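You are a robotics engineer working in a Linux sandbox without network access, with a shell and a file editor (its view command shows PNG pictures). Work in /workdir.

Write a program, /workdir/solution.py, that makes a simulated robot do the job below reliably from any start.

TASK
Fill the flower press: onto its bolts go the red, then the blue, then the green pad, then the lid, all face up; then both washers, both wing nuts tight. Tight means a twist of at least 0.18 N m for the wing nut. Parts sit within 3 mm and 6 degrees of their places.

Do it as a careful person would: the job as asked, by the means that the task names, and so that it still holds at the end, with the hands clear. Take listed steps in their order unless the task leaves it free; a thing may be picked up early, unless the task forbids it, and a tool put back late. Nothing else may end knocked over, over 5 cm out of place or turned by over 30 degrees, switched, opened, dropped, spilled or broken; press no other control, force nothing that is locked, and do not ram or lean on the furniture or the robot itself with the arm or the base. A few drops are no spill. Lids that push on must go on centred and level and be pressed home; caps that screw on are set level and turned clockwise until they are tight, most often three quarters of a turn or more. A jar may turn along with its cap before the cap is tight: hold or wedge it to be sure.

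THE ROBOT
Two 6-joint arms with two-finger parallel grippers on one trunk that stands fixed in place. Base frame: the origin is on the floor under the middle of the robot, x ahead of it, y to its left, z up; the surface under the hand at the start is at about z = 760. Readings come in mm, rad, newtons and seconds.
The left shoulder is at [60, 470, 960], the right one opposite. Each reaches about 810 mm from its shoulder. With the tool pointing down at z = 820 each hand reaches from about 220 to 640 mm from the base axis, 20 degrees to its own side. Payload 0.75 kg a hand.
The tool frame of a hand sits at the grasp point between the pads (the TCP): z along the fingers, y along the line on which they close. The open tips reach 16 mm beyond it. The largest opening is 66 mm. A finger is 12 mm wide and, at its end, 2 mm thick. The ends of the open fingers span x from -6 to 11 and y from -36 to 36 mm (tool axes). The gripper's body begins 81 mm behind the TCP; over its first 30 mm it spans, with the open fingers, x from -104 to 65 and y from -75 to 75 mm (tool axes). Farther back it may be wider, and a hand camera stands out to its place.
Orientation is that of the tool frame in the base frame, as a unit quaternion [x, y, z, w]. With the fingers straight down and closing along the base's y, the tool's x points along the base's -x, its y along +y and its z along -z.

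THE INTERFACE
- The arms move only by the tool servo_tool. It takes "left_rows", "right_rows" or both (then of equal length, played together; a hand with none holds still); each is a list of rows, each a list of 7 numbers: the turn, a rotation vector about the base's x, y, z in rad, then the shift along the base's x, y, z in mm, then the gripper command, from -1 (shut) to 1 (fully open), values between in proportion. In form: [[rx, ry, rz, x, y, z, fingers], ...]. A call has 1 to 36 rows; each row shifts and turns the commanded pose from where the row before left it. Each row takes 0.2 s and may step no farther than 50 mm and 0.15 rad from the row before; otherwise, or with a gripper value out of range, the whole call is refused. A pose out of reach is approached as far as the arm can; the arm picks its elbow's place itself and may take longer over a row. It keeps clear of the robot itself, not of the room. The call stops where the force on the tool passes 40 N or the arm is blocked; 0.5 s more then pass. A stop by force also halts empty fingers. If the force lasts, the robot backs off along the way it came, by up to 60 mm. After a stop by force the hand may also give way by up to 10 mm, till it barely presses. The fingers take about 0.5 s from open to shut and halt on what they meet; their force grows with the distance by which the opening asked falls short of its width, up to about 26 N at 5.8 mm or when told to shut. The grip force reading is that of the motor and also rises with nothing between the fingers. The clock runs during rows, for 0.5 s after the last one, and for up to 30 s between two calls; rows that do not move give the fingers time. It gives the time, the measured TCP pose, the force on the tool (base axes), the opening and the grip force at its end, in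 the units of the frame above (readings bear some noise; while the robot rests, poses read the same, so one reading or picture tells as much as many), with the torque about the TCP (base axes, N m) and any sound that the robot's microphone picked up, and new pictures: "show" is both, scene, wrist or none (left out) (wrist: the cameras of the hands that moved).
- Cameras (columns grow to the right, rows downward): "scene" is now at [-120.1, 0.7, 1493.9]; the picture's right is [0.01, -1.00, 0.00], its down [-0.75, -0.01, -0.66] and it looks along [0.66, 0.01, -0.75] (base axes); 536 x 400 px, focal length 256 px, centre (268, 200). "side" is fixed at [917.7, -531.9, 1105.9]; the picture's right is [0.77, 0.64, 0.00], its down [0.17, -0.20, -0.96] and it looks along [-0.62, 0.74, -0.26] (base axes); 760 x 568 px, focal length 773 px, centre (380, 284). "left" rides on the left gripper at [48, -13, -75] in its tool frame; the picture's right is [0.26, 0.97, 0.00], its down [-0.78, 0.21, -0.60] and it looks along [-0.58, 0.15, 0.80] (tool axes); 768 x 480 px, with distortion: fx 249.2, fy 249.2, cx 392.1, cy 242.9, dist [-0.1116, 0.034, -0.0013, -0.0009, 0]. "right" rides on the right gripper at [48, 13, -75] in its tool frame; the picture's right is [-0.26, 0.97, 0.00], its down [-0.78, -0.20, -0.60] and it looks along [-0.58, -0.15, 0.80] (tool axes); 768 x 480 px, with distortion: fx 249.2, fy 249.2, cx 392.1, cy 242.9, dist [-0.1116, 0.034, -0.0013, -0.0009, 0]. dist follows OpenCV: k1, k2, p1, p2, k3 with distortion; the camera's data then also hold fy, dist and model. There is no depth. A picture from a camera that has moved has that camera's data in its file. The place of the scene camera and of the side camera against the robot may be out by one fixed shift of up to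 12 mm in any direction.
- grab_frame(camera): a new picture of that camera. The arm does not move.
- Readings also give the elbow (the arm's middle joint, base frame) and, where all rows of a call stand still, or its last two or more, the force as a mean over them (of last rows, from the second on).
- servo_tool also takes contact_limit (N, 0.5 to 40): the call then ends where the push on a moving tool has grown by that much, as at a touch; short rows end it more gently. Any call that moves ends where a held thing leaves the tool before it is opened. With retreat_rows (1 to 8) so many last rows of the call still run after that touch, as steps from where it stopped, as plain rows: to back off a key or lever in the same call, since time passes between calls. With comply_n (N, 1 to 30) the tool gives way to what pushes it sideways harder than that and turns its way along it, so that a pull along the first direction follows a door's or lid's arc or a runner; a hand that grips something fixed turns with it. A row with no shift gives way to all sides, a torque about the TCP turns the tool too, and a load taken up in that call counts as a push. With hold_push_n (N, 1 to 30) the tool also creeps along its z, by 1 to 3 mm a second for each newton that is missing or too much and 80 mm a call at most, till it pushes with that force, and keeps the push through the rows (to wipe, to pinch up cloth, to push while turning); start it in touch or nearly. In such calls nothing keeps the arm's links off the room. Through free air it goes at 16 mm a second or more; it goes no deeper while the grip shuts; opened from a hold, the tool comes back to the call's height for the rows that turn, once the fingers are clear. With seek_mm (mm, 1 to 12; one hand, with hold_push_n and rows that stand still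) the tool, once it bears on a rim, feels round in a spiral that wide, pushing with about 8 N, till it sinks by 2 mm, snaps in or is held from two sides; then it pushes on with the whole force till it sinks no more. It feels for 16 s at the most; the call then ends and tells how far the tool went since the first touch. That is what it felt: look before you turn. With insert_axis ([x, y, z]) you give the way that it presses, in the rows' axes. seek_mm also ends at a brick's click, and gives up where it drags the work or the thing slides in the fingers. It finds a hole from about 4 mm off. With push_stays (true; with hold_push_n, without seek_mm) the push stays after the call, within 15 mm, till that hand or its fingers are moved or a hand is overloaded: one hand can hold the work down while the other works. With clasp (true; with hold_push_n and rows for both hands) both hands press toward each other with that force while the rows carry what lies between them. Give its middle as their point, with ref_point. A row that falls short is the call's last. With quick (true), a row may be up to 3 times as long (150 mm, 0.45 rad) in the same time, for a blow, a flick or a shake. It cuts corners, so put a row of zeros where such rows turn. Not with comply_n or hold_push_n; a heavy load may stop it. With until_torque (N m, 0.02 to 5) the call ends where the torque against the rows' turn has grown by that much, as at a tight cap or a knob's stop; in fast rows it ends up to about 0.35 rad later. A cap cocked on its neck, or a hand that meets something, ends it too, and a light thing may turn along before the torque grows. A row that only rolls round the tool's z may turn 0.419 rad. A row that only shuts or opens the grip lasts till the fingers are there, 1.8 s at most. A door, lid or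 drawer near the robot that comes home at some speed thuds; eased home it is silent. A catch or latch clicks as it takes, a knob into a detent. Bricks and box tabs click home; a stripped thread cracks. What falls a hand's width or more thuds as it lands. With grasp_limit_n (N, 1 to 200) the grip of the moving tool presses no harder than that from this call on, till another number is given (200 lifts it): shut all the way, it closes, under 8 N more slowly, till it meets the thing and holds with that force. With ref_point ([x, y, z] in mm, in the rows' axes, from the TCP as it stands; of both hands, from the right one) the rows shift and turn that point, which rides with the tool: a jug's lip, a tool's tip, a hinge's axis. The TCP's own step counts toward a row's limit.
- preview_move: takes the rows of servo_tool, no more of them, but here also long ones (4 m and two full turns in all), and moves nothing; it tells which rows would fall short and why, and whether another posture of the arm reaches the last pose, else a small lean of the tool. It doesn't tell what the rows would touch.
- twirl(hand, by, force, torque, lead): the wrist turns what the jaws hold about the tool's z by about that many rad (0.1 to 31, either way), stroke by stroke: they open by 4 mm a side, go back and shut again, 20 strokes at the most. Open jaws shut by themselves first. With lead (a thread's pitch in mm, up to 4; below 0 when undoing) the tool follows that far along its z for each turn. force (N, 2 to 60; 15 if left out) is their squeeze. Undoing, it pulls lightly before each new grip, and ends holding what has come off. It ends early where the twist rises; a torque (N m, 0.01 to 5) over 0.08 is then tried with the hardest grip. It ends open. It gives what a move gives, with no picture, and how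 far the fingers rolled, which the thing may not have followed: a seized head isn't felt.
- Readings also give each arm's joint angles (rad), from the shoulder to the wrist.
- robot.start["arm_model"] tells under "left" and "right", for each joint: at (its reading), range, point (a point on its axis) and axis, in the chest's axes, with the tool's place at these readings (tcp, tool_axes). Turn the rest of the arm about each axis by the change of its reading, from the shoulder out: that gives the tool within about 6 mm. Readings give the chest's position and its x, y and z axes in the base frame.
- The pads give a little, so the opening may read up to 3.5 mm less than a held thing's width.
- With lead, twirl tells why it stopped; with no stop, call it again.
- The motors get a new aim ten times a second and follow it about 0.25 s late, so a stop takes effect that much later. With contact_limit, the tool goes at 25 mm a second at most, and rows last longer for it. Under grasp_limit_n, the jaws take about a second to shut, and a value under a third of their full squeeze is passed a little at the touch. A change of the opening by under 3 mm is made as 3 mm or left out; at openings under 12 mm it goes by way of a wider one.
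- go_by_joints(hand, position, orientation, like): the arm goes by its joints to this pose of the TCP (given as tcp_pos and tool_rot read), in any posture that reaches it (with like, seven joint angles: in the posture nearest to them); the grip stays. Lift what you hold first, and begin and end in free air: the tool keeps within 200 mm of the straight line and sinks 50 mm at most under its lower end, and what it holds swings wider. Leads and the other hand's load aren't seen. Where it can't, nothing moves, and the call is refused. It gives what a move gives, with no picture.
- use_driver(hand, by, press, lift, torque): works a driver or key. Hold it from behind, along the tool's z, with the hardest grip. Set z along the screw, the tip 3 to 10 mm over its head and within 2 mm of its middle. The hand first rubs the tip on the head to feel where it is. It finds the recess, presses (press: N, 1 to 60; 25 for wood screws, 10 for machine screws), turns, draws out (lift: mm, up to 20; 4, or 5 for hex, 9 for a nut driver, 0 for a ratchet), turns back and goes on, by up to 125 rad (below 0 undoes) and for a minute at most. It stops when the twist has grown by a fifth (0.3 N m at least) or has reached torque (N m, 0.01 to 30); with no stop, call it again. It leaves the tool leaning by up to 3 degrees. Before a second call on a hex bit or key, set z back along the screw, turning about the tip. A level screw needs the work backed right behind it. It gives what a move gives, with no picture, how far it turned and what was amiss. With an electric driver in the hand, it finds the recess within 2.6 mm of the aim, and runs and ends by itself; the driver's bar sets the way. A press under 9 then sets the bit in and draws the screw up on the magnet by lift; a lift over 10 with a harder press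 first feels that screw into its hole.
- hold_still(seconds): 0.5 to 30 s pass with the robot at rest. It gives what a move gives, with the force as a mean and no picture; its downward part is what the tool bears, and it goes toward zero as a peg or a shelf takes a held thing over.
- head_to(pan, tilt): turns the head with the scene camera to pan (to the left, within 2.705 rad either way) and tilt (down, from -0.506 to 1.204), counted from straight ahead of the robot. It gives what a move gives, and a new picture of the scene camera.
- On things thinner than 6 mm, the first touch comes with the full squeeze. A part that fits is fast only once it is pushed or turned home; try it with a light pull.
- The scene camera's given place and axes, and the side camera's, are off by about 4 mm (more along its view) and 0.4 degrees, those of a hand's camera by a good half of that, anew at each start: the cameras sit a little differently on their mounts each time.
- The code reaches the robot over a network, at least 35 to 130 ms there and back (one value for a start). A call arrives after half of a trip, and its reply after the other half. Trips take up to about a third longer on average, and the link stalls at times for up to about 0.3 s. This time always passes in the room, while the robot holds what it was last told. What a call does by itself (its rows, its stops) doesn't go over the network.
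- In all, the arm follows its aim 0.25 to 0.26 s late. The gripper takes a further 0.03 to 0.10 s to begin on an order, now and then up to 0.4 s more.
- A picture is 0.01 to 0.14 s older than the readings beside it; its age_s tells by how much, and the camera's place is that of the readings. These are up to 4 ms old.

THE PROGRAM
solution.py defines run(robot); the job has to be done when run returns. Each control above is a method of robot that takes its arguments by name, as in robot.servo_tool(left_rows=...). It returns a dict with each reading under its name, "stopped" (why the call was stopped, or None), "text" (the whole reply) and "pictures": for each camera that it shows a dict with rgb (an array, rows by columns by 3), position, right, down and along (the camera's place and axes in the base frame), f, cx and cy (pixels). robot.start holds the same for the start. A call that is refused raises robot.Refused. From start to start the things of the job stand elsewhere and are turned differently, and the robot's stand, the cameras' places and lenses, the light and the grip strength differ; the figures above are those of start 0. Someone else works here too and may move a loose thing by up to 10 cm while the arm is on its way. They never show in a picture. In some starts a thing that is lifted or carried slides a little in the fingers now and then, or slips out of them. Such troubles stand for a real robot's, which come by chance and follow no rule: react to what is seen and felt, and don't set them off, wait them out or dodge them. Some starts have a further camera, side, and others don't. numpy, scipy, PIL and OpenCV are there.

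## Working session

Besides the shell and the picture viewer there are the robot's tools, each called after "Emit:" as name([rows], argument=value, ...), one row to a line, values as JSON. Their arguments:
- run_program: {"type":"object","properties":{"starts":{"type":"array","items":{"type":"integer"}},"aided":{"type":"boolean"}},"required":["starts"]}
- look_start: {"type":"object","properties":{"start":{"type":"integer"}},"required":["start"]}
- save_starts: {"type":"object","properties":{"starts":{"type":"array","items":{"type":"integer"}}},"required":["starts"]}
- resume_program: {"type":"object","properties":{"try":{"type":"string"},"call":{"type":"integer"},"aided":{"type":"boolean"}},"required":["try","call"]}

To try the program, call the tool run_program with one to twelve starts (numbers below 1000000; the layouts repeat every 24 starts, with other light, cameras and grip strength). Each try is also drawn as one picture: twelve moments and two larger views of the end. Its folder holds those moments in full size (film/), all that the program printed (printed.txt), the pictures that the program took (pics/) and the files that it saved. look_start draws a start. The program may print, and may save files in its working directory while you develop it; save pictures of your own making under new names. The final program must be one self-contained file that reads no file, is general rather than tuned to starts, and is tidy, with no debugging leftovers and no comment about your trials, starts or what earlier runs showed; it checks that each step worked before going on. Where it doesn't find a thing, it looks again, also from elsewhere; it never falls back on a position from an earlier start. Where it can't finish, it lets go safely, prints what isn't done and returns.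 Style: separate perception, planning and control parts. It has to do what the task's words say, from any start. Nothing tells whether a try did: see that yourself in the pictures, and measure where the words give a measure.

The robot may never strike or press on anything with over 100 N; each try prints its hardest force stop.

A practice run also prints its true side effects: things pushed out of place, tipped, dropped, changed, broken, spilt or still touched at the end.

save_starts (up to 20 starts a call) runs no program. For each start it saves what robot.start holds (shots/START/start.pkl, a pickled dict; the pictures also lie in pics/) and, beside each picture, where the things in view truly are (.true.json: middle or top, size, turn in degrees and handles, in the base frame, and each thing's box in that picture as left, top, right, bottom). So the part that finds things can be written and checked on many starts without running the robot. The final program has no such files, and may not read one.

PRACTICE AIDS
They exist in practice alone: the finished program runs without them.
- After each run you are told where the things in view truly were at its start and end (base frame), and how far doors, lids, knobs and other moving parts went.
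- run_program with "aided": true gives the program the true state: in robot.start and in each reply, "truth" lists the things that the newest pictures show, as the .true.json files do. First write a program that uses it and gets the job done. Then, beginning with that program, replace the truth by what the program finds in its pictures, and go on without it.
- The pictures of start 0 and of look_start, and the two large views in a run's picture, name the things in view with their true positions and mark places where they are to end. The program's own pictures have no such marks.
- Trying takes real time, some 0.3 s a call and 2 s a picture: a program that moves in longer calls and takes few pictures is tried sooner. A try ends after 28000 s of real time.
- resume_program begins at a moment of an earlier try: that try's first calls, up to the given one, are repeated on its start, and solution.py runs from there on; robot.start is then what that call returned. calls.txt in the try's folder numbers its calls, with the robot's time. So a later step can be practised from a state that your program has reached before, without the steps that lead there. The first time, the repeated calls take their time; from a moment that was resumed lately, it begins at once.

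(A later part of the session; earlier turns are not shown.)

```bash
cd /workdir; cat src/00_head.py src/10_geometry.py src/15_kinematics.py src/20_shapes.py
```

```text
"""Fill the flower press: three pads, the lid, two washers and two tight wing nuts.

Parts of this file: geometry, perception, planning, control and the job's steps.
Lengths are in mm and angles in rad; poses are 4 x 4 matrices in the robot's base frame.
"""
import contextlib
import functools
import itertools
from collections import namedtuple

import cv2
import numpy as np
from scipy import ndimage
from scipy.spatial import cKDTree
from scipy.spatial.transform import Rotation


class Setback(Exception):
    """A step didn't work out as planned."""


# ======================================================================================
# Geometry
# ======================================================================================

DEG = np.pi / 180
X_AXIS, Y_AXIS, UP = np.eye(3)


def unit(v):
    v = np.asarray(v, float)
    return v / np.maximum(np.linalg.norm(v, axis=-1, keepdims=True), 1e-12)


def wrap(angle, period=2 * np.pi):
    return (angle + period / 2) % period - period / 2


def skew(v):
    return np.array([[0, -v[2], v[1]], [v[2], 0, -v[0]], [-v[1], v[0], 0]], float)


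def circle(n):
    angle = (np.arange(n) + 0.5) * 2 * np.pi / n
    return np.stack([np.cos(angle), np.sin(angle), np.zeros(n)], 1)


def turn(rotvec):
    return cv2.Rodrigues(np.asarray(rotvec, float))[0]


def rotvec_of(matrix):
    w = np.array([matrix[2, 1] - matrix[1, 2], matrix[0, 2] - matrix[2, 0], matrix[1, 0] - matrix[0, 1]]) / 2
    sine, cosine = np.linalg.norm(w), (np.trace(matrix) - 1) / 2
    if cosine < -0.9:
        return Rotation.from_matrix(matrix).as_rotvec()
    return w * (np.arctan2(sine, cosine) / sine if sine > 1e-9 else 1.0)


def pose(position=(0, 0, 0), rotation=None):
    T = np.eye(4)
    T[:3, 3] = position
    if rotation is not None:
        T[:3, :3] = rotation
    return T


def level_pose(x, y, z, yaw):
    return pose((x, y, z), turn(UP * yaw))


def invert(T):
    return pose(-T[:3, :3].T @ T[:3, 3], T[:3, :3].T)


def apply(T, points):
    return np.asarray(points, float) @ T[:3, :3].T + T[:3, 3]


def shifted(T, by):
    return pose(T[:3, 3] + by, T[:3, :3])


def yaw_of(T):
    return np.arctan2(T[1, 0], T[0, 0])


def angle_between(a, b):
    return float(np.arccos(np.clip(unit(a) @ unit(b), -1, 1)))


def nudged(T, step):
    """T shifted by step[:3] and turned about its own origin by step[3:], both in base axes."""
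    return pose(T[:3, 3] + step[:3], turn(step[3:]) @ T[:3, :3])


def step_between(A, B):
    """The step that nudges A onto B."""
    return np.concatenate([B[:3, 3] - A[:3, 3], rotvec_of(B[:3, :3] @ A[:3, :3].T)])


def carried_step(lever):
    """Matrix that maps a body's step at one point to its step at a point `lever` away."""
    M = np.eye(6)
    M[:3, 3:] = -skew(lever)
    return M


def spread(slide, lift, tilt, spin):
    """Covariance of a pose step, from standard deviations in mm and rad."""
    return np.diag(np.array([slide, slide, lift, tilt, tilt, spin], float) ** 2)


def tilt_of(T):
    return angle_between(T[:3, 2], UP)


def flat_distance(a, b):
    return np.linalg.norm((np.asarray(a) - b)[..., :2], axis=-1)


def azimuth_of(v):
    return np.arctan2(v[1], v[0])


def ramp(value, zero, one):
    return np.clip((value - zero) / (one - zero), 0, 1)

JOINTS = [0, 1, 3, 4, 5, 6]         # the entries of a seven-angle reading that move
LIMIT_CARE = np.array([1, 0.15, 1, 1, 1, 1])        # the shoulder's command stays off its limit, as the arm sags toward it


class Kinematics:
    """One arm. Joint angles are as read; `offsets` and the shift `stand` turn read poses into true ones."""

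    def __init__(self, start, side):
        model, chest = start["arm_model"][side], np.array(start["chest position"])
        self.limits = np.array(model["range"])[JOINTS]
        self.offsets, self.stand = np.zeros(6), np.zeros(3)
        self._set_home(unit(np.array(model["axis"])[JOINTS]), np.array(model["point"])[JOINTS] + chest,
                       pose(model["tcp"] + chest, Rotation.from_matrix(np.array(model["tool_axes"]).T).as_matrix()))
        self._set_home(*self._chain(-np.array(model["at"])[JOINTS]))
        self.shoulder, elbow, wrist = self._points[[1, 2, 4]]
        self._links = elbow - self.shoulder, wrist - elbow
        self._length = np.linalg.norm(self._links, axis=1).sum()
        self._wrist_in_tool = apply(invert(self._home), wrist)
        self.sense = -np.sign(self._axes[5] @ self._home[:3, 2])        # 1 if the last joint turns anticlockwise

    def _set_home(self, axes, points, tool):
        self._axes, self._points, self._home = axes, points, tool

    def _chain(self, q):
        R, t, axes, points = np.eye(3), np.zeros(3), np.empty((6, 3)), np.empty((6, 3))
        for i in range(6):
            axes[i], points[i] = R @ self._axes[i], R @ self._points[i] + t
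            R = R @ turn(self._axes[i] * q[i])
            t = points[i] - R @ self._points[i]
        return axes, points, pose(t, R) @ self._home

    def read_tool(self, q):
        return self._chain(q)[2]

    def tool(self, q):
        return shifted(self._chain(q + self.offsets)[2], self.stand)

    def _to_wrist(self, tool):
        return apply(tool, self._wrist_in_tool) - self.stand - self.shoulder

    def slack(self, tool):
        """How much farther the arm could stretch."""
        return self._length - np.linalg.norm(self._to_wrist(tool))

    def jacobian(self, q, point):
        axes, points, _ = self._chain(q + self.offsets)
        return np.vstack([np.cross(axes, point - self.stand - points).T, axes.T])

    def solve(self, tool, margin=0.06):
        """Joint angles for a true tool pose (elbow up, wrist bent down), or None."""
        a = self._axes
        wrist = self._to_wrist(tool)
        ahead = unit(np.cross(a[1], UP))
        upper, fore = (np.linalg.norm(link) for link in self._links)
        upper_rise, fore_rise = (np.arctan2(link[2], link @ ahead) for link in self._links)
        cosine = (wrist @ wrist - upper ** 2 - fore ** 2) / (2 * upper * fore)
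        if not -0.95 < cosine < np.cos(0.3):
            return None
        bend = np.arccos(cosine)
        rise = np.arctan2(wrist[2], np.hypot(*wrist[:2])) + np.arctan2(fore * np.sin(bend), upper + fore * cosine)
        q = np.zeros(6)
        q[0] = wrap(np.arctan2(wrist[1], wrist[0]) - np.arctan2(ahead[1], ahead[0])) * np.sign(a[0, 2])
        q[1] = upper_rise - rise
        q[2] = wrap(bend - upper_rise + fore_rise)
        rest = (turn(a[0] * q[0]) @ turn(a[1] * q[1]) @ turn(a[2] * q[2])).T @ tool[:3, :3] @ self._home[:3, :3].T
        frame = np.array([a[3], a[4], np.cross(a[3], a[4])])
        rest = frame @ rest @ frame.T
        q[3] = np.arctan2(rest[1, 0], -rest[2, 0])
        q[4] = np.arccos(np.clip(rest[0, 0], -1, 1))
        q[5] = np.arctan2(rest[0, 1], rest[0, 2]) * np.sign(a[5] @ a[3])
        q -= self.offsets
        within_limits = (np.minimum(q - self.limits[:, 0], self.limits[:, 1] - q) > margin * LIMIT_CARE).all()
        return q if within_limits and q[4] > 0.22 and abs(q[3]) < 2.3 else None


# ======================================================================================
# Perception 1: the shapes of the parts (origin in the middle of the underside, z up)
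# ======================================================================================

TABLE_Z = 760.0
BOARD_Z, RACK_Z = 766.0, 773.0      # the drying board's floor and the top of its battens
SLAB_LENGTH, SLAB_WIDTH = 180.0, 50.0
PAD_HEIGHT, LID_HEIGHT, BASE_HEIGHT = 9.0, 12.0, 14.0
PAPER_LENGTH, PAPER_WIDTH = 132.2, 42.1
BOLT_X, BOLT_RADIUS, BOLT_TOP = 74.0, 3.0, 68.6
HOLE_RADIUS = 4.0
WASHER_RADIUS, WASHER_HEIGHT, WASHER_BORE = 10.0, 7.0, 3.35
HUB_RADIUS, HUB_HEIGHT, HUB_BORE = 6.5, 9.1, 3.35
WING = np.array([(5.0, 1.0), (10.7, 3.1), (17.0, 12.4), (15.2, 17.0), (13.0, 18.0), (8.4, 15.9), (5.0, 8.0)])
WING_TIP = 2
WING_THICKNESS = 3.2

# What an edge is expected to look like from its inner to its outer side.
ANY, DARK_INSIDE, BRIGHT_INSIDE = 0, 1, -1


class Outline:
    """Sample points on the visible edges of a shape."""

    FIELDS = ("point", "tangent", "outward", "polarity", "weight", "part")

    def __init__(self):
        self._pieces = []

    def add(self, point, tangent, outward, polarity, weight, part):
        """The length of a tangent is that of the piece of edge which its point stands for."""
        n = len(point)
        self._pieces.append((point, np.broadcast_to(tangent, (n, 3)), np.broadcast_to(outward, (n, 3)),
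                             np.full(n, polarity), np.full(n, float(weight)), np.full(n, part, dtype="U8")))

    def line(self, a, b, spacing, outward, polarity, weight, part):
        n = max(1, round(np.linalg.norm(b - a) / spacing))
        self.add(a + (b - a) * ((np.arange(n) + 0.5) / n)[:, None], (b - a) / n, outward, polarity, weight, part)

    def arc(self, centre, radius, polarity, weight, part, keep=None):
        n = round(2 * np.pi * radius / 1.4)
        radial = circle(n)
        if keep is not None:
            radial = radial[keep(radial)]
        self.add(centre + radius * radial, radial @ skew(-UP) * 1.4, radial, polarity, weight, part)

    def cylinder_sides(self, eye, foot, radius, low, high, part):
        toward = (eye - foot) * [1, 1, 0]
        distance = np.linalg.norm(toward)
        if distance > 1.5 * radius and high - low > 0.5:
            for side in (-1, 1):
                radial = turn(UP * side * np.arccos(radius / distance)) @ (toward / distance)
                edge = foot + radius * radial
                self.line(edge + UP * low, edge + UP * high, 2.0, radial, ANY, 1.0, part)

    def ring(self, eye, solid, bore):
        foot, radius, toward = solid.foot, solid.radius, eye - solid.foot
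        for z, face_shows in ((0, toward[2] < 0), (solid.height, toward[2] > solid.height)):
            self.arc(foot + UP * z, radius, ANY, 0.3 if face_shows else 1.0, "crease" if face_shows else "rim",
                     lambda radial: radial @ toward > radius)
            if face_shows:
                self.arc(foot + UP * z, radius, ANY, 1.0, "rim", lambda radial: radial @ toward < radius)
                self.arc(foot + UP * z, bore, ANY, 1.0, "hole")
        self.cylinder_sides(eye, foot, radius, 0, solid.height, "side")

    def prism(self, eye, solid, spacing, weight, part):
        corners, normals = solid.corners, solid.normals[2:]
        end_shows, side_shows = np.split(solid.normals @ eye > solid.offsets, [2])
        for i, normal in enumerate(normals):
            a, b = corners[i], corners[(i + 1) % len(corners)]
            for lift, end_normal, shows in zip((0, solid.depth), solid.normals, end_shows):
                if shows and side_shows[i]:
                    self.line(a + lift, b + lift, spacing, normal, ANY, 0.4 * weight, "crease")
                elif shows or side_shows[i]:
                    self.line(a + lift, b + lift, spacing, normal if shows else end_normal, ANY,
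                              weight if shows else 0.6 * weight, part)
            if side_shows[i] != side_shows[i - 1]:
                self.line(a, a + solid.depth, spacing, unit(normal + normals[i - 1]), ANY, 0.6 * weight, part)

    def done(self):
        for name, column in zip(self.FIELDS, zip(*self._pieces)):
            setattr(self, name, np.concatenate(column))
        return self

    def select(self, keep):
        for name in self.FIELDS:
            setattr(self, name, getattr(self, name)[keep])
        return self


class Prism:
    """A convex polygon drawn out along `depth`."""

    def __init__(self, corners, depth):
        self.corners, self.depth = corners, depth
        sides = unit(np.cross(np.roll(corners, -1, 0) - corners, depth))
        sides *= np.sign(sides[0] @ (corners[0] - corners.mean(0)))
        self.normals = np.vstack([-unit(depth), unit(depth), sides])
        self.offsets = (self.normals * np.vstack([corners[0], corners[0] + depth, corners])).sum(1)
        self.hull = np.vstack([corners, corners + depth])

    @classmethod
    def board(cls, length, width, low, high, x=0.0, y=0.0):
        corners = np.array([[1, 1, 0], [-1, 1, 0], [-1, -1, 0], [1, -1, 0]]) * [length, width, 0] / 2
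        return cls(corners + [x, y, low], UP * (high - low))

    def hides(self, eye, points):
        """For each point: does the sight line from the eye pass through this solid before it gets there?"""
        slope = (points - eye) @ self.normals.T
        slope[np.abs(slope) < 1e-9] = 1e-9
        at = (self.offsets - 0.05 - self.normals @ eye) / slope
        return np.where(slope < 0, at, 0).max(1) < np.where(slope > 0, at, 1).min(1)

    def gap(self, points):
        """At most the distance of each point from this solid; negative inside."""
        return (points @ self.normals.T - self.offsets).max(1)


class Cylinder:
    def __init__(self, foot, radius, height):
        self.foot, self.radius, self.height = foot, radius, height
        self.hull = np.vstack([foot + circle(18) * radius + UP * z for z in (0, height)])

    def hides(self, eye, points):
        ray, eye = points - eye, eye - self.foot
        ray[np.abs(ray) < 1e-9] = 1e-9
        a, b, c = (ray[:, :2] ** 2).sum(1), ray[:, :2] @ eye[:2], eye[:2] @ eye[:2] - (self.radius - 0.05) ** 2
        root = np.sqrt(np.maximum(b * b - a * c, 0))
        low, high = np.sort([(0.05 - eye[2]) / ray[:, 2], (self.height - 0.05 - eye[2]) / ray[:, 2]], 0)
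        return np.maximum((-b - root) / a, np.maximum(low, 0)) < np.minimum((-b + root) / a, np.minimum(high, 1))

    def gap(self, points):
        x, y, z = (points - self.foot).T
        return np.maximum(np.hypot(x, y) - self.radius, np.maximum(-z, z - self.height))


def shell(solid):
    """Points at most 9 mm apart all over the box that holds a solid."""
    low, high = solid.hull.min(0), solid.hull.max(0)
    grid = np.array(list(itertools.product(*(np.linspace(a, b, int((b - a) / 9) + 2) for a, b in zip(low, high)))))
    return grid[(np.isclose(grid, low) | np.isclose(grid, high)).any(1)]


class Shape:
    """`solids` fill it, `middle` is where to look, and `face` holds points of its top that show its `colour`.
    A picture has to bear out the share `least_support` of its edges; `sure_support` leaves no doubt."""

    solids, middle, face, colour = (), None, None, None
    size, least_support, sure_support = SLAB_LENGTH, 0.6, 0.78

    @property
    def small(self):
        return self.size < SLAB_WIDTH

    @property
    def hull(self):
        return np.vstack([solid.hull for solid in self.solids])

    def skin(self):
        return np.vstack([shell(solid) for solid in self.solids])

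    def hides(self, eye, points):
        return np.any([solid.hides(eye, points) for solid in self.solids], 0)

    def gap(self, points):
        return np.min([solid.gap(points) for solid in self.solids], 0)

    def resting(self, yaw, tip=0.0, roll=0.0):
        """Its pose on the plane z = 0 with its middle over the origin: rolled about its axis, tipped over, turned."""
        R = turn(UP * yaw) @ turn(X_AXIS * tip) @ turn(UP * roll)
        return pose(-np.append(R[:2] @ self.middle, (self.hull @ R[2]).min()), R)

    def rests(self):
        """The ways in which it can lie on a level surface."""
        return [self.resting(yaw) for yaw in np.arange(0, 180, 3) * DEG]

    def freedom(self, T):
        """Covariance of a pose that was matched as resting at T."""
        return spread(3, 0.15, 0.002, 0.1)


class Slab(Shape):
    """A pad, with a paper window in a coloured frame, or the wooden lid."""

    def __init__(self, colour):
        self.colour, self.paper = colour, colour != "wood"
        self.height = PAD_HEIGHT if self.paper else LID_HEIGHT
        self.solids = [Prism.board(SLAB_LENGTH, SLAB_WIDTH, 0, self.height)]
        self.middle = UP * self.height
        along = (-84, -78, -72, 72, 78, 84) if self.paper else np.linspace(-84, 84, 15)
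        self.face = np.array([(x, y, self.height) for x in along for y in (-19, -11, 11, 19)])

    def outline(self, eye):
        out = Outline()
        out.prism(eye, self.solids[0], 4.0, 1.0, "side")
        for x in (-BOLT_X, BOLT_X):
            out.arc(self.middle + X_AXIS * x, HOLE_RADIUS, ANY, 1.0, "hole")
        if self.paper:
            window = Prism.board(PAPER_LENGTH, PAPER_WIDTH, self.height, self.height + 1)
            for a, b, normal in zip(window.corners, np.roll(window.corners, -1, 0), window.normals[2:]):
                out.line(a, b, 4.0, normal, BRIGHT_INSIDE, 1.0, "paper")
        return out.done()


class Bolt(Shape):
    """One bolt, in the frame of the press; it is bare from the height `seat` up."""

    size, least_support = 4 * BOLT_RADIUS, 0.4

    def __init__(self, x):
        self.foot, self.seat, self.washer = X_AXIS * x, BASE_HEIGHT, None
        self.tip = self.foot + UP * BOLT_TOP
        self.solids = [Cylinder(self.foot, BOLT_RADIUS, BOLT_TOP)]

    def add_washer(self):
        self.washer = Cylinder(self.foot + UP * self.seat, WASHER_RADIUS, WASHER_HEIGHT)
        self.solids.append(self.washer)
        self.seat += WASHER_HEIGHT

    def add_nut(self):
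        self.solids.append(Cylinder(self.foot + UP * self.seat, *WING.max(0)))

    def trace(self, out, eye):
        out.cylinder_sides(eye, self.foot, BOLT_RADIUS, self.seat + 1, BOLT_TOP - 1, "bolt")
        out.arc(self.tip - UP * 0.3, BOLT_RADIUS - 0.3, ANY, 1.0, "tip", lambda radial: radial @ (eye - self.foot) < 0)
        if self.washer:
            out.ring(eye, self.washer, WASHER_BORE)
        return out

    def outline(self, eye):
        out = self.trace(Outline(), eye).done()
        return out.select((out.part == "tip") | ~self.hides(eye, out.point))


class Press(Shape):
    """The base with its bolts and all that is on them so far; `height` is that of the stack."""

    least_support, sure_support = 0.45, 0.6

    def __init__(self):
        self.bolts = {"left": Bolt(BOLT_X), "right": Bolt(-BOLT_X)}
        self._set_top(Slab("wood"), BASE_HEIGHT)

    def _set_top(self, slab, height):
        self.height, self.colour, self.middle = height, slab.colour, UP * height
        self.face = slab.face + UP * (height - slab.height)
        self.stack = Prism.board(SLAB_LENGTH, SLAB_WIDTH, 0, height)
        for bolt in self.bolts.values():
            bolt.seat = height

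    def add_slab(self, slab):
        self._set_top(slab, self.height + slab.height)

    @property
    def solids(self):
        return [self.stack] + [solid for bolt in self.bolts.values() for solid in bolt.solids]

    def outline(self, eye):
        out = Outline()
        out.prism(eye, self.stack, 4.0, 1.0, "side")
        for bolt in self.bolts.values():
            if not bolt.washer:
                bolt.trace(out, eye)
        return out.done()


class Washer(Shape):
    colour, size, height = "brass", 2 * WASHER_RADIUS, WASHER_HEIGHT
    solids = [Cylinder(UP * 0, WASHER_RADIUS, WASHER_HEIGHT)]
    middle, waist, width = UP * WASHER_HEIGHT, UP * WASHER_HEIGHT / 2, 2 * WASHER_RADIUS
    face = middle + circle(12) * (WASHER_RADIUS + WASHER_BORE) / 2
    least_support, sure_support = 0.5, 0.7

    def outline(self, eye):
        out = Outline()
        out.ring(eye, self.solids[0], WASHER_BORE)
        return out.done()

    def rests(self):
        return [np.eye(4)] + [self.resting(yaw, np.pi / 2) for yaw in np.arange(0, 180, 15) * DEG]


class Nut(Shape):
    """The wings spread along x."""

    colour, size, height = "steel", 2 * WING[WING_TIP, 0], HUB_HEIGHT
    middle, waist, width = UP * 8.0, UP * WING[WING_TIP, 1], 2 * HUB_RADIUS
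    face = np.array([(x * side, 0, z) for side in (-1, 1) for x, z in ((2, 4), (8, 6), (11, 10), (13, 14))], float)
    least_support, sure_support = 0.33, 0.48
    solids = [Cylinder(UP * 0, HUB_RADIUS, HUB_HEIGHT)] + [
        Prism(np.insert(WING * [side, 1], 1, -WING_THICKNESS / 2, 1), Y_AXIS * WING_THICKNESS) for side in (-1, 1)]

    def outline(self, eye):
        out = Outline()
        out.ring(eye, self.solids[0], HUB_BORE)
        for wing in self.solids[1:]:
            out.prism(eye, wing, 1.5, 1.0, "wing")
        out.done()
        return out.select(~self.hides(eye, out.point))

    def rests(self):
        """It stands, lies on its hub with level wings or one wing down, or leans on both wings."""
        lying = np.array([(90, 0), (90, -15), (90, 15), (119, 0)]) * DEG
        return ([self.resting(yaw) for yaw in np.arange(0, 180, 7.5) * DEG]
                + [self.resting(yaw, *angles) for yaw in np.arange(0, 360, 10) * DEG for angles in lying])

    def freedom(self, T):
        if T[2, 2] > 0.7:
            return spread(3, 0.15, 0.005, 0.1)
        roll = np.append(np.zeros(3), 0.15 * T[:3, 2])
        return spread(3, 0.3, 0.02, 0.1) + np.outer(roll, roll)


class Rack(Shape):
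    """The drying board. Slabs lie on its battens at the `places`; the `bays` between them have room for small parts."""

    size = 410.0
    solids = [Prism.board(size, 136, 0, BOARD_Z - TABLE_Z)] + [
        Prism.board(8, 136, 0, RACK_Z - TABLE_Z, x) for x in (-159, -55, 55, 159)]
    places = np.array([(x, y, RACK_Z - TABLE_Z) for x in (-107, 107) for y in (-39, 39)])
    bays = np.array([(x, y, BOARD_Z - TABLE_Z) for x in (-107, 0, 107) for y in (-28, 0, 28)])

    def outline(self, eye):
        out = Outline()
        out.prism(eye, self.solids[0], 6.0, 1.0, "side")
        return out.done()


class Stand(Shape):
    """The plate that carries the robot's arms, in the base frame."""

    solids = [Prism.board(370, 1300, 0, 840)]


FULL_OPENING = 66.0
FINGERTIP = np.array([3.0, 0.0, 15.8])      # between the tips, in the tool's frame
# Cuts through a finger: place along the tool's z, half width, inner and outer side beyond the opening.
FINGER_CUTS = np.array([(FINGERTIP[2], 4.7, 0.1, 3), (-45, 23.3, 4.8, 21), (-55, 30, 5.5, 29), (-81, 26, 7, 40)])


def finger_corners(cuts, opening, side):
    return np.array([(FINGERTIP[0] + sx * half, side * (opening / 2 + y), z)
                     for z, half, inner, outer in cuts for sx in (-1, 1) for y in (inner, outer)])


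class OpenFingers(Shape):
    """The edges of the fingers' ends that their own camera sees, in the tool's frame."""

    size = FULL_OPENING
    EDGES = np.array([[(8.89, 2.88, 13.48), (13.07, 11.08, -6.52), (1, 1, 0.5)],
                      [(7.6, -0.18, 14.98), (-0.2, -0.18, 14.98), (0, 0, 1)],
                      [(-1.71, -0.03, 13.48), (-15.91, 3.85, -26.52), (-1, -1, 0)]])

    def outline(self, eye):
        out = Outline()
        for side in (-1, 1):
            for a, b, outward in self.EDGES * [1, side, 1]:
                gap = Y_AXIS * side * FULL_OPENING / 2
                out.line(a + gap, b + gap, 1.5, outward, DARK_INSIDE, 1.0, "finger")
        return out.done()


class Gripper(Shape):
    """A hand in its tool's frame; `skin` holds points all over it."""

    size = 240.0
    BODY = [Prism.board(56, 150, -100, -71, 2), Prism.board(30, 56, -95, -64, 51),
            Prism.board(60, 60, -150, -86, -76), Prism.board(80, 64, -230, -100, -5)]
    BODY_CORNERS = np.vstack([solid.hull for solid in BODY])

    def __init__(self, opening):
        profile = np.array([(FINGERTIP[0] + sx * FINGER_CUTS[i, 1], 0, FINGER_CUTS[i, 0])
                            for i, sx in ((0, -1), (0, 1), (2, 1), (3, 1), (3, -1), (2, -1))])
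        self.solids = self.BODY + [Prism(profile + Y_AXIS * side * opening / 2, Y_AXIS * side * 12) for side in (-1, 1)]
        cuts = np.concatenate([np.linspace(a, b, n) for a, b, n in zip(FINGER_CUTS, FINGER_CUTS[1:], (17, 3, 5))])
        skin = []
        for side in (-1, 1):
            sections = finger_corners(cuts, opening, side).reshape(-1, 4, 3)
            skin += [np.linspace(sections[:, a], sections[:, b], n).reshape(-1, 3)
                     for a, b, n in ((0, 2, 7), (1, 3, 7), (0, 1, 3), (2, 3, 3))]
        self.skin = np.vstack(skin + [shell(solid) for solid in self.BODY])


@functools.lru_cache(maxsize=None)
def gripper(opening):
    return Gripper(opening)


class Sweep(Shape):
    """The room that a hand takes while it turns a nut on the press, about the bolt's foot."""

    solids = [Cylinder(UP * low, radius, 300) for low, radius in ((60, 48), (110, 82), (145, 116))]
```

```bash
cd /workdir; cat src/30_pictures.py src/35_filter.py
```

```text
# ======================================================================================
# Perception 2: pictures
# ======================================================================================

class HandCamera:
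    """The lens of a hand's camera, its place on the tool, and what the fingers hide from it."""

    def __init__(self, start, side):
        self.side, picture = side, start["pictures"][side]
        self.rows, self.columns = picture["rgb"].shape[:2]
        self.focal = np.array([picture["f"], picture["fy"]])
        self.centre = np.array([picture["cx"], picture["cy"]]) - 0.5
        self.distortion = picture["dist"][:4]
        axes = Rotation.from_matrix(np.array([picture["right"], picture["down"], picture["along"]]).T)
        tool = pose(start[side + "_tcp_pos"], Rotation.from_quat(start[side + "_tool_rot"]).as_matrix())
        self.mount = invert(tool) @ pose(picture["position"], axes.as_matrix())

    def project(self, points):
        x, y = (points[:, :2] / np.maximum(points[:, 2:], 1.0)).T
        k1, k2, p1, p2 = self.distortion
        r = x * x + y * y
        gain = 1 + k1 * r + k2 * r * r
        bent = np.stack([x * gain + 2 * p1 * x * y + p2 * (r + 2 * x * x),
                         y * gain + p1 * (r + 2 * y * y) + 2 * p2 * x * y], 1)
        return np.clip(bent * self.focal + self.centre, -5000, 5000)

    def clear_pixels(self, opening):
        """Mask of the pixels that look past the fingers."""
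        mask = np.zeros((self.rows, self.columns), np.uint8)
        mask[3:-3, 3:-3] = 1
        if opening is None:
            return mask.astype(bool)
        swollen = FINGER_CUTS + np.outer([1, 2, 3, 3], [0, 1, -1, 1]) + [0.7, 0, 0, 0]
        cuts = np.concatenate([np.linspace(a, b, 6) for a, b in zip(swollen, swollen[1:])])
        for side, i in itertools.product((-1, 1), range(len(cuts) - 1)):
            corners = apply(invert(self.mount), finger_corners(cuts[i:i + 2], opening, side))
            points = np.concatenate([corners * share + corner * (1 - share) for corner in corners for share in (0.25, 0.5)])
            points = points[np.hypot(points[:, 0], points[:, 1]) < 3 * points[:, 2]]
            if len(points) > 2:
                cv2.fillConvexPoly(mask, cv2.convexHull(self.project(points).round().astype(np.int32)), 0)
        return mask.astype(bool)

    def sees(self, place, points, clear, blockers):
        """Which points it sees from the pose `place`, through the clear pixels and past the (shape, pose) pairs."""
        ahead = apply(invert(place), points)
        column, row = self.project(ahead).round().astype(int).T
        seen = (ahead[:, 2] > 25) & clear[np.clip(row, 0, self.rows - 1), np.clip(column, 0, self.columns - 1)]
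        for shape, T in blockers:
            back = invert(T)
            eye, local = apply(back, place[:3, 3]), apply(back, points)
            near = seen & (np.linalg.norm(np.cross(unit(local - eye), eye), axis=1) < shape.size)
            if near.any():
                seen[near] = ~shape.hides(eye, local[near])
        return seen


def sample(image, pixels, interpolation=cv2.INTER_LINEAR):
    grid = np.asarray(pixels, np.float32)
    values = cv2.remap(image, grid if grid.ndim == 3 else grid[:, None], None, interpolation,
                       borderMode=cv2.BORDER_REPLICATE)
    return values if grid.ndim == 3 else values[:, 0]


# Hue and its spread in degrees, least saturation, least brightness.
COLOURS = {"red": (2, 7, 0.45, 0.5), "blue": (222, 12, 0.45, 0.5), "green": (139, 18, 0.2, 0.45),
           "wood": (31, 5, 0.3, 0.6), "brass": (47, 9, 0.56, 0.3)}


def likeness(colour, rgb):
    """How well (0 to 1) pixels match a colour; the table's white is (1, 1, 1)."""
    hue, saturation, value = cv2.cvtColor(rgb.reshape(1, -1, 3).astype(np.float32), cv2.COLOR_RGB2HSV)[0].T
    if colour == "steel":
        match = ramp(saturation, 0.32, 0.2)
    else:
        middle, spread, least_saturation, least_value = COLOURS[colour]
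        match = (ramp(np.abs(wrap(hue - middle, 360)), spread + 4, spread)
                 * ramp(saturation, least_saturation - 0.08, least_saturation) * ramp(value, least_value - 0.1, least_value))
    return match.reshape(rgb.shape[:-1])


def crowded(edges):
    """Which points have another edge so close beside them that the picture can't tell the two apart."""
    i, j = cKDTree(edges.pixel).query_pairs(6.0, output_type="ndarray").T
    beside = (np.abs(((edges.pixel[i] - edges.pixel[j]) * edges.across[i]).sum(1)) < 2.5) \
        & (np.abs((edges.along[i] * edges.along[j]).sum(1)) > 0.93) \
        & (np.linalg.norm(np.cross(edges.point[i] - edges.point[j], unit(edges.tangent[i])), axis=1) > 2)
    return np.isin(np.arange(len(edges.pixel)), [i[beside], j[beside]])


class View:
    """One picture of a hand's camera. `pose` is the best guess of where the camera was,
    and `in_the_way` holds shape and pose of the other hand and of what this one carried."""

    def __init__(self, raw, camera, q, opening, in_the_way=()):
        self.raw, self.camera, self.side, self.q, self.pose = raw, camera, camera.side, q, None
        self.clear, self.in_the_way = camera.clear_pixels(opening), list(in_the_way)
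        shown = self.rgb[self.clear][::7]
        pale = shown[np.argsort(shown.min(1))[-len(shown) // 4:]]
        self.white = np.median(pale, 0)
        self.grain = max(float(np.median(np.linalg.norm(np.diff(self.tones, axis=1), axis=2)[self.clear[:, 1:]])), 1.0)

    @functools.lru_cache(maxsize=4)
    def _smoothed(self):
        rgb = cv2.GaussianBlur(self.raw.astype(np.float32), (0, 0), 0.6)
        return rgb, cv2.cvtColor(rgb, cv2.COLOR_RGB2YCrCb) * np.float32([1, 1.4, 1.4])

    @property
    def rgb(self):
        return self._smoothed()[0]

    @property
    def tones(self):
        return self._smoothed()[1]

    @property
    def eye(self):
        return self.pose[:3, 3]

    def pixels(self, points):
        return self.camera.project(apply(invert(self.pose), points))

    def sees(self, points, blockers=()):
        return self.camera.sees(self.pose, points, self.clear, blockers)

    def colour_share(self, shape, T, blockers=()):
        points = apply(T, shape.face)
        points = points[self.sees(points, blockers)]
        if len(points) < 3:
            return 0.5
        return float(likeness(shape.colour, sample(self.rgb, self.pixels(points)) / self.white).mean())

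    def expected_edges(self, shape, T, blockers=()):
        """The shape's outline at pose T, with its pixels and how they move across the edge as T is nudged."""
        edges = shape.outline(apply(invert(T), self.eye))
        edges.select(self.sees(apply(T, edges.point), blockers))
        points = apply(T, edges.point)
        edges.pixel = self.pixels(points)
        slope = np.stack([self.pixels(points + 0.01 * axis) - edges.pixel for axis in np.eye(3)], 2) / 0.01
        along, out = (np.einsum("nij,nj->ni", slope, v @ T[:3, :3].T) for v in (edges.tangent, edges.outward))
        edges.along = unit(along)
        across = edges.along[:, ::-1] * [1, -1]
        edges.across = across * np.where((across * out).sum(1) < 0, -1, 1)[:, None]
        edges.weight = edges.weight * np.minimum(np.linalg.norm(along, axis=1) / 3, 1)
        edges.weight *= np.where(crowded(edges), np.where(np.isin(edges.part, ("crease", "hole")), 0.0, 0.5), 1.0)
        shift = np.einsum("nij,ni->nj", slope, edges.across)
        edges.jacobian = np.hstack([shift, np.cross(points - T[:3, 3], shift)])
        return edges

    def nearest_edges(self, edges, reach):
        """For each expected edge point: how many pixels outward the picture has an edge, and how clear it is (0 to 1)."""
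        steps = np.arange(-reach - 1.5, reach + 1.51, 0.25)
        middle = edges.pixel[:, None] + steps[None, :, None] * edges.across[:, None]
        lanes = [sample(self.tones, middle + side * edges.along[:, None], cv2.INTER_CUBIC) for side in (-0.7, 0, 0.7)]
        profile = sum(lanes) / 3
        rise = (profile[:, 4:] - profile[:, :-4])[:, 4:-4]
        strength = np.linalg.norm(rise, axis=2) * (edges.polarity[:, None] * rise[..., 0] >= 0)
        sideways = np.linalg.norm(lanes[2] - lanes[0], axis=2)[:, 6:-6] / 1.4
        clearness = strength ** 2 / (strength ** 2 + 4 * sideways ** 2 + (1.5 * self.grain) ** 2)
        peak = (strength[:, 1:-1] > strength[:, :-2]) & (strength[:, 1:-1] >= strength[:, 2:])
        merit = peak * (clearness * np.sqrt(strength) * np.exp(-0.5 * (steps[6:-6] / (0.6 * reach)) ** 2))[:, 1:-1]
        i, j = np.arange(len(merit)), merit.argmax(1) + 1
        before, at, after = strength[i, j - 1], strength[i, j], strength[i, j + 1]
        offset = steps[j + 6] + 0.25 * np.clip((before - after) / (2 * np.minimum(before - 2 * at + after, -1e-6)), -0.5, 0.5)
        inner, outer = profile[i, j, 0], profile[i, j + 12, 0]
        glare = 0.45 * (inner - outer) / (inner + outer + 1)        # the bright side of an edge spreads
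        return offset - glare, clearness[i, j] * (merit.max(1) > 0)

    def plan(self, low, cells, cell, z):
        """The picture as a map (rows along x) of the surface at the height or heights z, and which cells it shows."""
        x, y = np.meshgrid(low[0] + cell * np.arange(cells[0]), low[1] + cell * np.arange(cells[1]), indexing="ij")
        points = np.dstack([x, y, np.broadcast_to(z, x.shape)]).reshape(-1, 3)
        return sample(self.rgb, self.pixels(points).reshape(*x.shape, 2)), self.sees(points).reshape(x.shape)


class Sighting:
    """A shape fitted to the edges in one view; beforehand its pose is `guess`, with the given covariance."""

    PIXEL_NOISE, SWELL_NOISE = 0.35, 0.15

    def __init__(self, view, shape, start, guess, covariance, blockers=()):
        self.pose, self.support, self.amount = start, 0.0, 0.0
        prior = np.linalg.inv(covariance)
        for reach in (4, 3, 2, 1.5, 1.5):
            edges = view.expected_edges(shape, self.pose, blockers)
            if len(edges.point) < 8:
                self.support = self.amount = 0.0
                return
            offset, clearness = view.nearest_edges(edges, reach)
            weight = edges.weight * clearness / (1 + (offset / (0.35 * reach)) ** 2)
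            self._edges, self._offset, self._weight = edges, offset, weight
            self._agreement = clearness * np.exp(-0.5 * (offset / 0.7) ** 2)
            self.in_camera = invert(view.pose) @ self.pose
            rows, values = self.equations()
            self.pose = nudged(self.pose, np.linalg.solve(rows.T @ rows + prior,
                                                          rows.T @ values + prior @ step_between(self.pose, guess)))
        self.amount = float(self._edges.weight.sum())
        self.support = self.support_of()

    def support_of(self, *parts):
        """The share of the expected edges, or of some parts of them, that the picture bears out."""
        weight = self._edges.weight * (np.isin(self._edges.part, parts) if parts else 1.0)
        return float(weight @ self._agreement / (weight.sum() + 0.5))

    def equations(self):
        """Six equations of unit noise for the step from the fitted pose to the true one."""
        weight = self._weight / self.PIXEL_NOISE ** 2
        table = np.column_stack([np.ones(len(weight)), self._edges.jacobian, self._offset]) * np.sqrt(weight)[:, None]
        reduced = np.linalg.qr(np.vstack([table, np.eye(1, 8) / self.SWELL_NOISE]), mode="r")
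        return reduced[1:7, 1:7], reduced[1:7, 7]

    def neighbours(self, covariance):
        """Poses whose outlines lie a few pixels off this one, in the directions that the covariance allows."""
        root = np.linalg.cholesky(covariance)
        _, effects, directions = np.linalg.svd(self._edges.jacobian @ root / np.sqrt(len(self._offset)), False)
        return [nudged(self.pose, root @ direction * sign * min(2.5 / effect, 2))
                for effect, direction in zip(effects, directions) if effect > 0.5 for sign in (-1, 1)]


def best_sighting(view, shape, guesses, covariance, blockers=()):
    """Fits from each guess, then hops from the best fit to its neighbours for as long as that helps."""
    best, guess = max(((Sighting(view, shape, T, T, covariance, blockers), T) for T in guesses),
                      key=lambda pair: pair[0].support)
    for _ in range(3):
        if not 0.15 < best.support < 0.85:
            break
        hop = max([best] + [Sighting(view, shape, T, guess, covariance, blockers) for T in best.neighbours(covariance)],
                  key=lambda sighting: sighting.support)
        gain, best = hop.support - best.support, hop
        if gain < 0.02:
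            break
    return best


def direction_field(tones, floor):
    """Per pixel the doubled direction of the colour gradient, of length about 1 on an edge and 0 off it."""
    gx, gy = (cv2.Sobel(tones, cv2.CV_32F, *order, scale=1 / 8) for order in ((0, 1), (1, 0)))
    xx, xy, yy = (gx * gx).sum(2), (gx * gy).sum(2), (gy * gy).sum(2)
    energy = xx + yy
    return np.stack([xx - yy, 2 * xy], 2) / (0.5 * (energy + cv2.dilate(energy, np.ones((3, 3)))) + floor ** 2)[..., None]


def match_poses(view, shape, guesses, radius, count):
    """Slides each guess over its level plane by up to `radius`; returns the poses that match the view best."""
    centre = np.mean([apply(T, shape.middle) for T in guesses], 0)
    cell = max(np.linalg.norm(centre - view.eye) / view.camera.focal[0] * 0.9, shape.size / 70)
    half, slide = int(0.7 * shape.size / cell) + 3, int(radius / cell) + 1
    rgb, shown = view.plan(centre[:2] - (half + slide) * cell, [2 * (half + slide) + 1] * 2, cell, centre[2])
    field = direction_field(cv2.cvtColor(rgb, cv2.COLOR_RGB2YCrCb), 1.5 * view.grain)
    image = (np.dstack([field, likeness(shape.colour, rgb / view.white) - 0.6]) * shown[..., None]).astype(np.float32)

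    def on_plane(points):
        ray = points - view.eye
        return ((view.eye + ray * (centre[2] - view.eye[2]) / ray[:, 2:])[:, :2] - centre[:2]) / cell + half

    found = []
    for T in guesses:
        edges = shape.outline(apply(invert(T), view.eye))
        at = on_plane(apply(T, edges.point))
        dx, dy = (on_plane(apply(T, edges.point + edges.tangent)) - at).T
        length = np.hypot(dx, dy) + 1e-9
        weight = edges.weight / length / (edges.weight @ length)
        template = np.zeros((2 * half + 1, 2 * half + 1, 3), np.float32)
        for places, values in ((at, np.stack([(dy * dy - dx * dx) * weight, -2 * dx * dy * weight, 0 * dx], 1)),
                               (on_plane(apply(T, shape.face)), [0, 0, 0.6 / len(shape.face)])):
            np.add.at(template, tuple(np.clip(places.round().astype(int), 0, 2 * half).T), values)
        score = cv2.matchTemplate(image, template, cv2.TM_CCORR)
        for _ in range(2):
            row, column = np.unravel_index(score.argmax(), score.shape)
            found.append((score[row, column], shifted(T, np.array([row - slide, column - slide, 0]) * cell)))
            cv2.circle(score, (int(column), int(row)), half // 3, -9, -1)
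    best = []
    for score, T in sorted(found, key=lambda entry: -entry[0]):
        if score > 0.1 and len(best) < count and all(
                np.abs(apply(T, shape.face) - apply(other, shape.face)).max() > 3 + 0.04 * shape.size for other in best):
            best.append(T)
    return best


# ======================================================================================
# Perception 3: one Kalman filter for the arms' errors and the places of the parts
# ======================================================================================

SIDES = ("left", "right")


class Part:
    """A thing of the job and where it is believed to be. `trail` is where to look first once it has no pose."""

    def __init__(self, name, shape, T=None):
        self.name, self.shape, self.pose, self.slot = name, shape, T, None
        self.sure, self.trail = False, None

    @property
    def middle(self):
        return apply(self.pose, self.shape.middle)

    def lose(self, trail):
        self.pose, self.sure, self.trail = None, False, trail


class Estimator:
    """The state holds the small error of the newest view, then for each arm its joint offsets,
    the shift of its stand and its camera's mount, and then the pose of each part."""

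    VIEW_ERROR = spread(0.25, 0.25, 0.0012, 0.0012)
    ARM_ERROR = np.array([0.009] * 3 + [0.04] * 3 + [6, 6, 3] + [2.5] * 3 + [0.005] * 3)

    def __init__(self, kinematics, cameras):
        self.kinematics, self.cameras, self.parts = kinematics, cameras, []
        self.cov = np.zeros((36, 36))
        self.view, self.view_error = None, np.zeros(6)
        self.doubt_arms()

    def doubt_arms(self):
        self._restart(slice(6, 36), np.diag(np.tile(self.ARM_ERROR, 2) ** 2))

    def forget_arms(self):
        for kinematics in self.kinematics.values():
            kinematics.offsets[:], kinematics.stand[:] = 0, 0
        self.doubt_arms()

    def _restart(self, slot, covariance):
        self.cov[slot], self.cov[:, slot] = 0, 0
        self.cov[slot, slot] = covariance

    def begin(self, view):
        self.view, self.view_error = view, np.zeros(6)
        self._restart(slice(0, 6), self.VIEW_ERROR)
        self._place_view()

    def _place_view(self):
        view = self.view
        view.pose = nudged(self.kinematics[view.side].tool(view.q) @ view.camera.mount, self.view_error)

    def put(self, part, T, covariance):
        """Forget what was known of the part's place and start from this one."""
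        if part.slot is None:
            part.slot = slice(len(self.cov), len(self.cov) + 6)
            self.cov = np.pad(self.cov, (0, 6))
            self.parts.append(part)
        part.pose = T
        self._restart(part.slot, covariance)

    def loosen(self, part, covariance):
        self.cov[part.slot, part.slot] += covariance

    def _apparent_step(self, point, part=None):
        """How a pose at this point seems to move in the newest view as the state changes."""
        view = self.view
        kinematics, first = self.kinematics[view.side], 6 + 15 * SIDES.index(view.side)
        J = np.eye(6, len(self.cov))
        J[:, first:first + 15] = np.hstack([kinematics.jacobian(view.q, view.eye), np.eye(6, 3),
                                            np.kron(np.eye(2), kinematics.tool(view.q)[:3, :3])])
        J = -carried_step(point - view.eye) @ J
        if part is not None:
            J[:, part.slot] = np.eye(6)
        return J

    def doubt(self, point, part=None):
        """Covariance, as the newest view has it, of the part's pose or of a known pose at this point."""
        J = self._apparent_step(point, part)
        return J @ self.cov @ J.T

    def absorb(self, part, sighting, play=0.08):
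        """Take in a sighting from the newest view, unless it contradicts what is known.
        The edges seen may lie off the part's model by `play`."""
        rows, values = sighting.equations()
        H = rows @ self._apparent_step(part.pose[:3, 3], part)
        residual = values + rows @ step_between(part.pose, self.view.pose @ sighting.in_camera)
        angle = 2 * play / part.shape.size
        S = H @ self.cov @ H.T + np.eye(6) + rows @ spread(play, play, 2 * angle, angle) @ rows.T
        credible = residual @ np.linalg.solve(S, residual) < 60
        if credible:
            self._update(H, residual, S)
        return credible

    def anchor(self, part):
        """Pictures can't tell where the whole scene lies on the floor: take the part's present place as exact."""
        H = np.eye(len(self.cov))[part.slot][[0, 1, 5]]
        self._update(H, np.zeros(3), H @ self.cov @ H.T)

    def absorb_fingers(self, side, rgb):
        """Measure a camera's mount against the fully open fingers in its picture."""
        camera, first = self.cameras[side], 15 + 15 * SIDES.index(side)
        view = View(rgb, camera, None, None)
        view.pose = camera.mount
        J = -carried_step(-view.eye) @ np.eye(6, len(self.cov), first)
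        starts = [pose((x, y, 0)) for x in (-3, 0, 3) for y in (-3, 0, 3)]
        sighting = best_sighting(view, OpenFingers(), starts, spread(3, 3, 0.006, 0.006))
        if sighting.support > 0.7:
            rows, values = sighting.equations()
            H = rows @ J
            self._update(H, values + rows @ step_between(np.eye(4), view.pose @ sighting.in_camera),
                         H @ self.cov @ H.T + np.eye(6) + rows @ spread(0.15, 0.3, 0.002, 0.002) @ rows.T)

    def _update(self, H, residual, S):
        gain = np.linalg.solve(S, H @ self.cov).T
        self.cov -= gain @ S @ gain.T
        self.cov = (self.cov + self.cov.T) / 2
        step = gain @ residual
        self.view_error += step[:6]
        for side, change in zip(SIDES, step[6:36].reshape(2, 15)):
            self.kinematics[side].offsets += change[:6]
            self.kinematics[side].stand += change[6:9]
            self.cameras[side].mount = nudged(self.cameras[side].mount, change[9:])
        for known in self.parts:
            if known.pose is not None:
                known.pose = nudged(known.pose, step[known.slot])
        if self.view:
            self._place_view()
```

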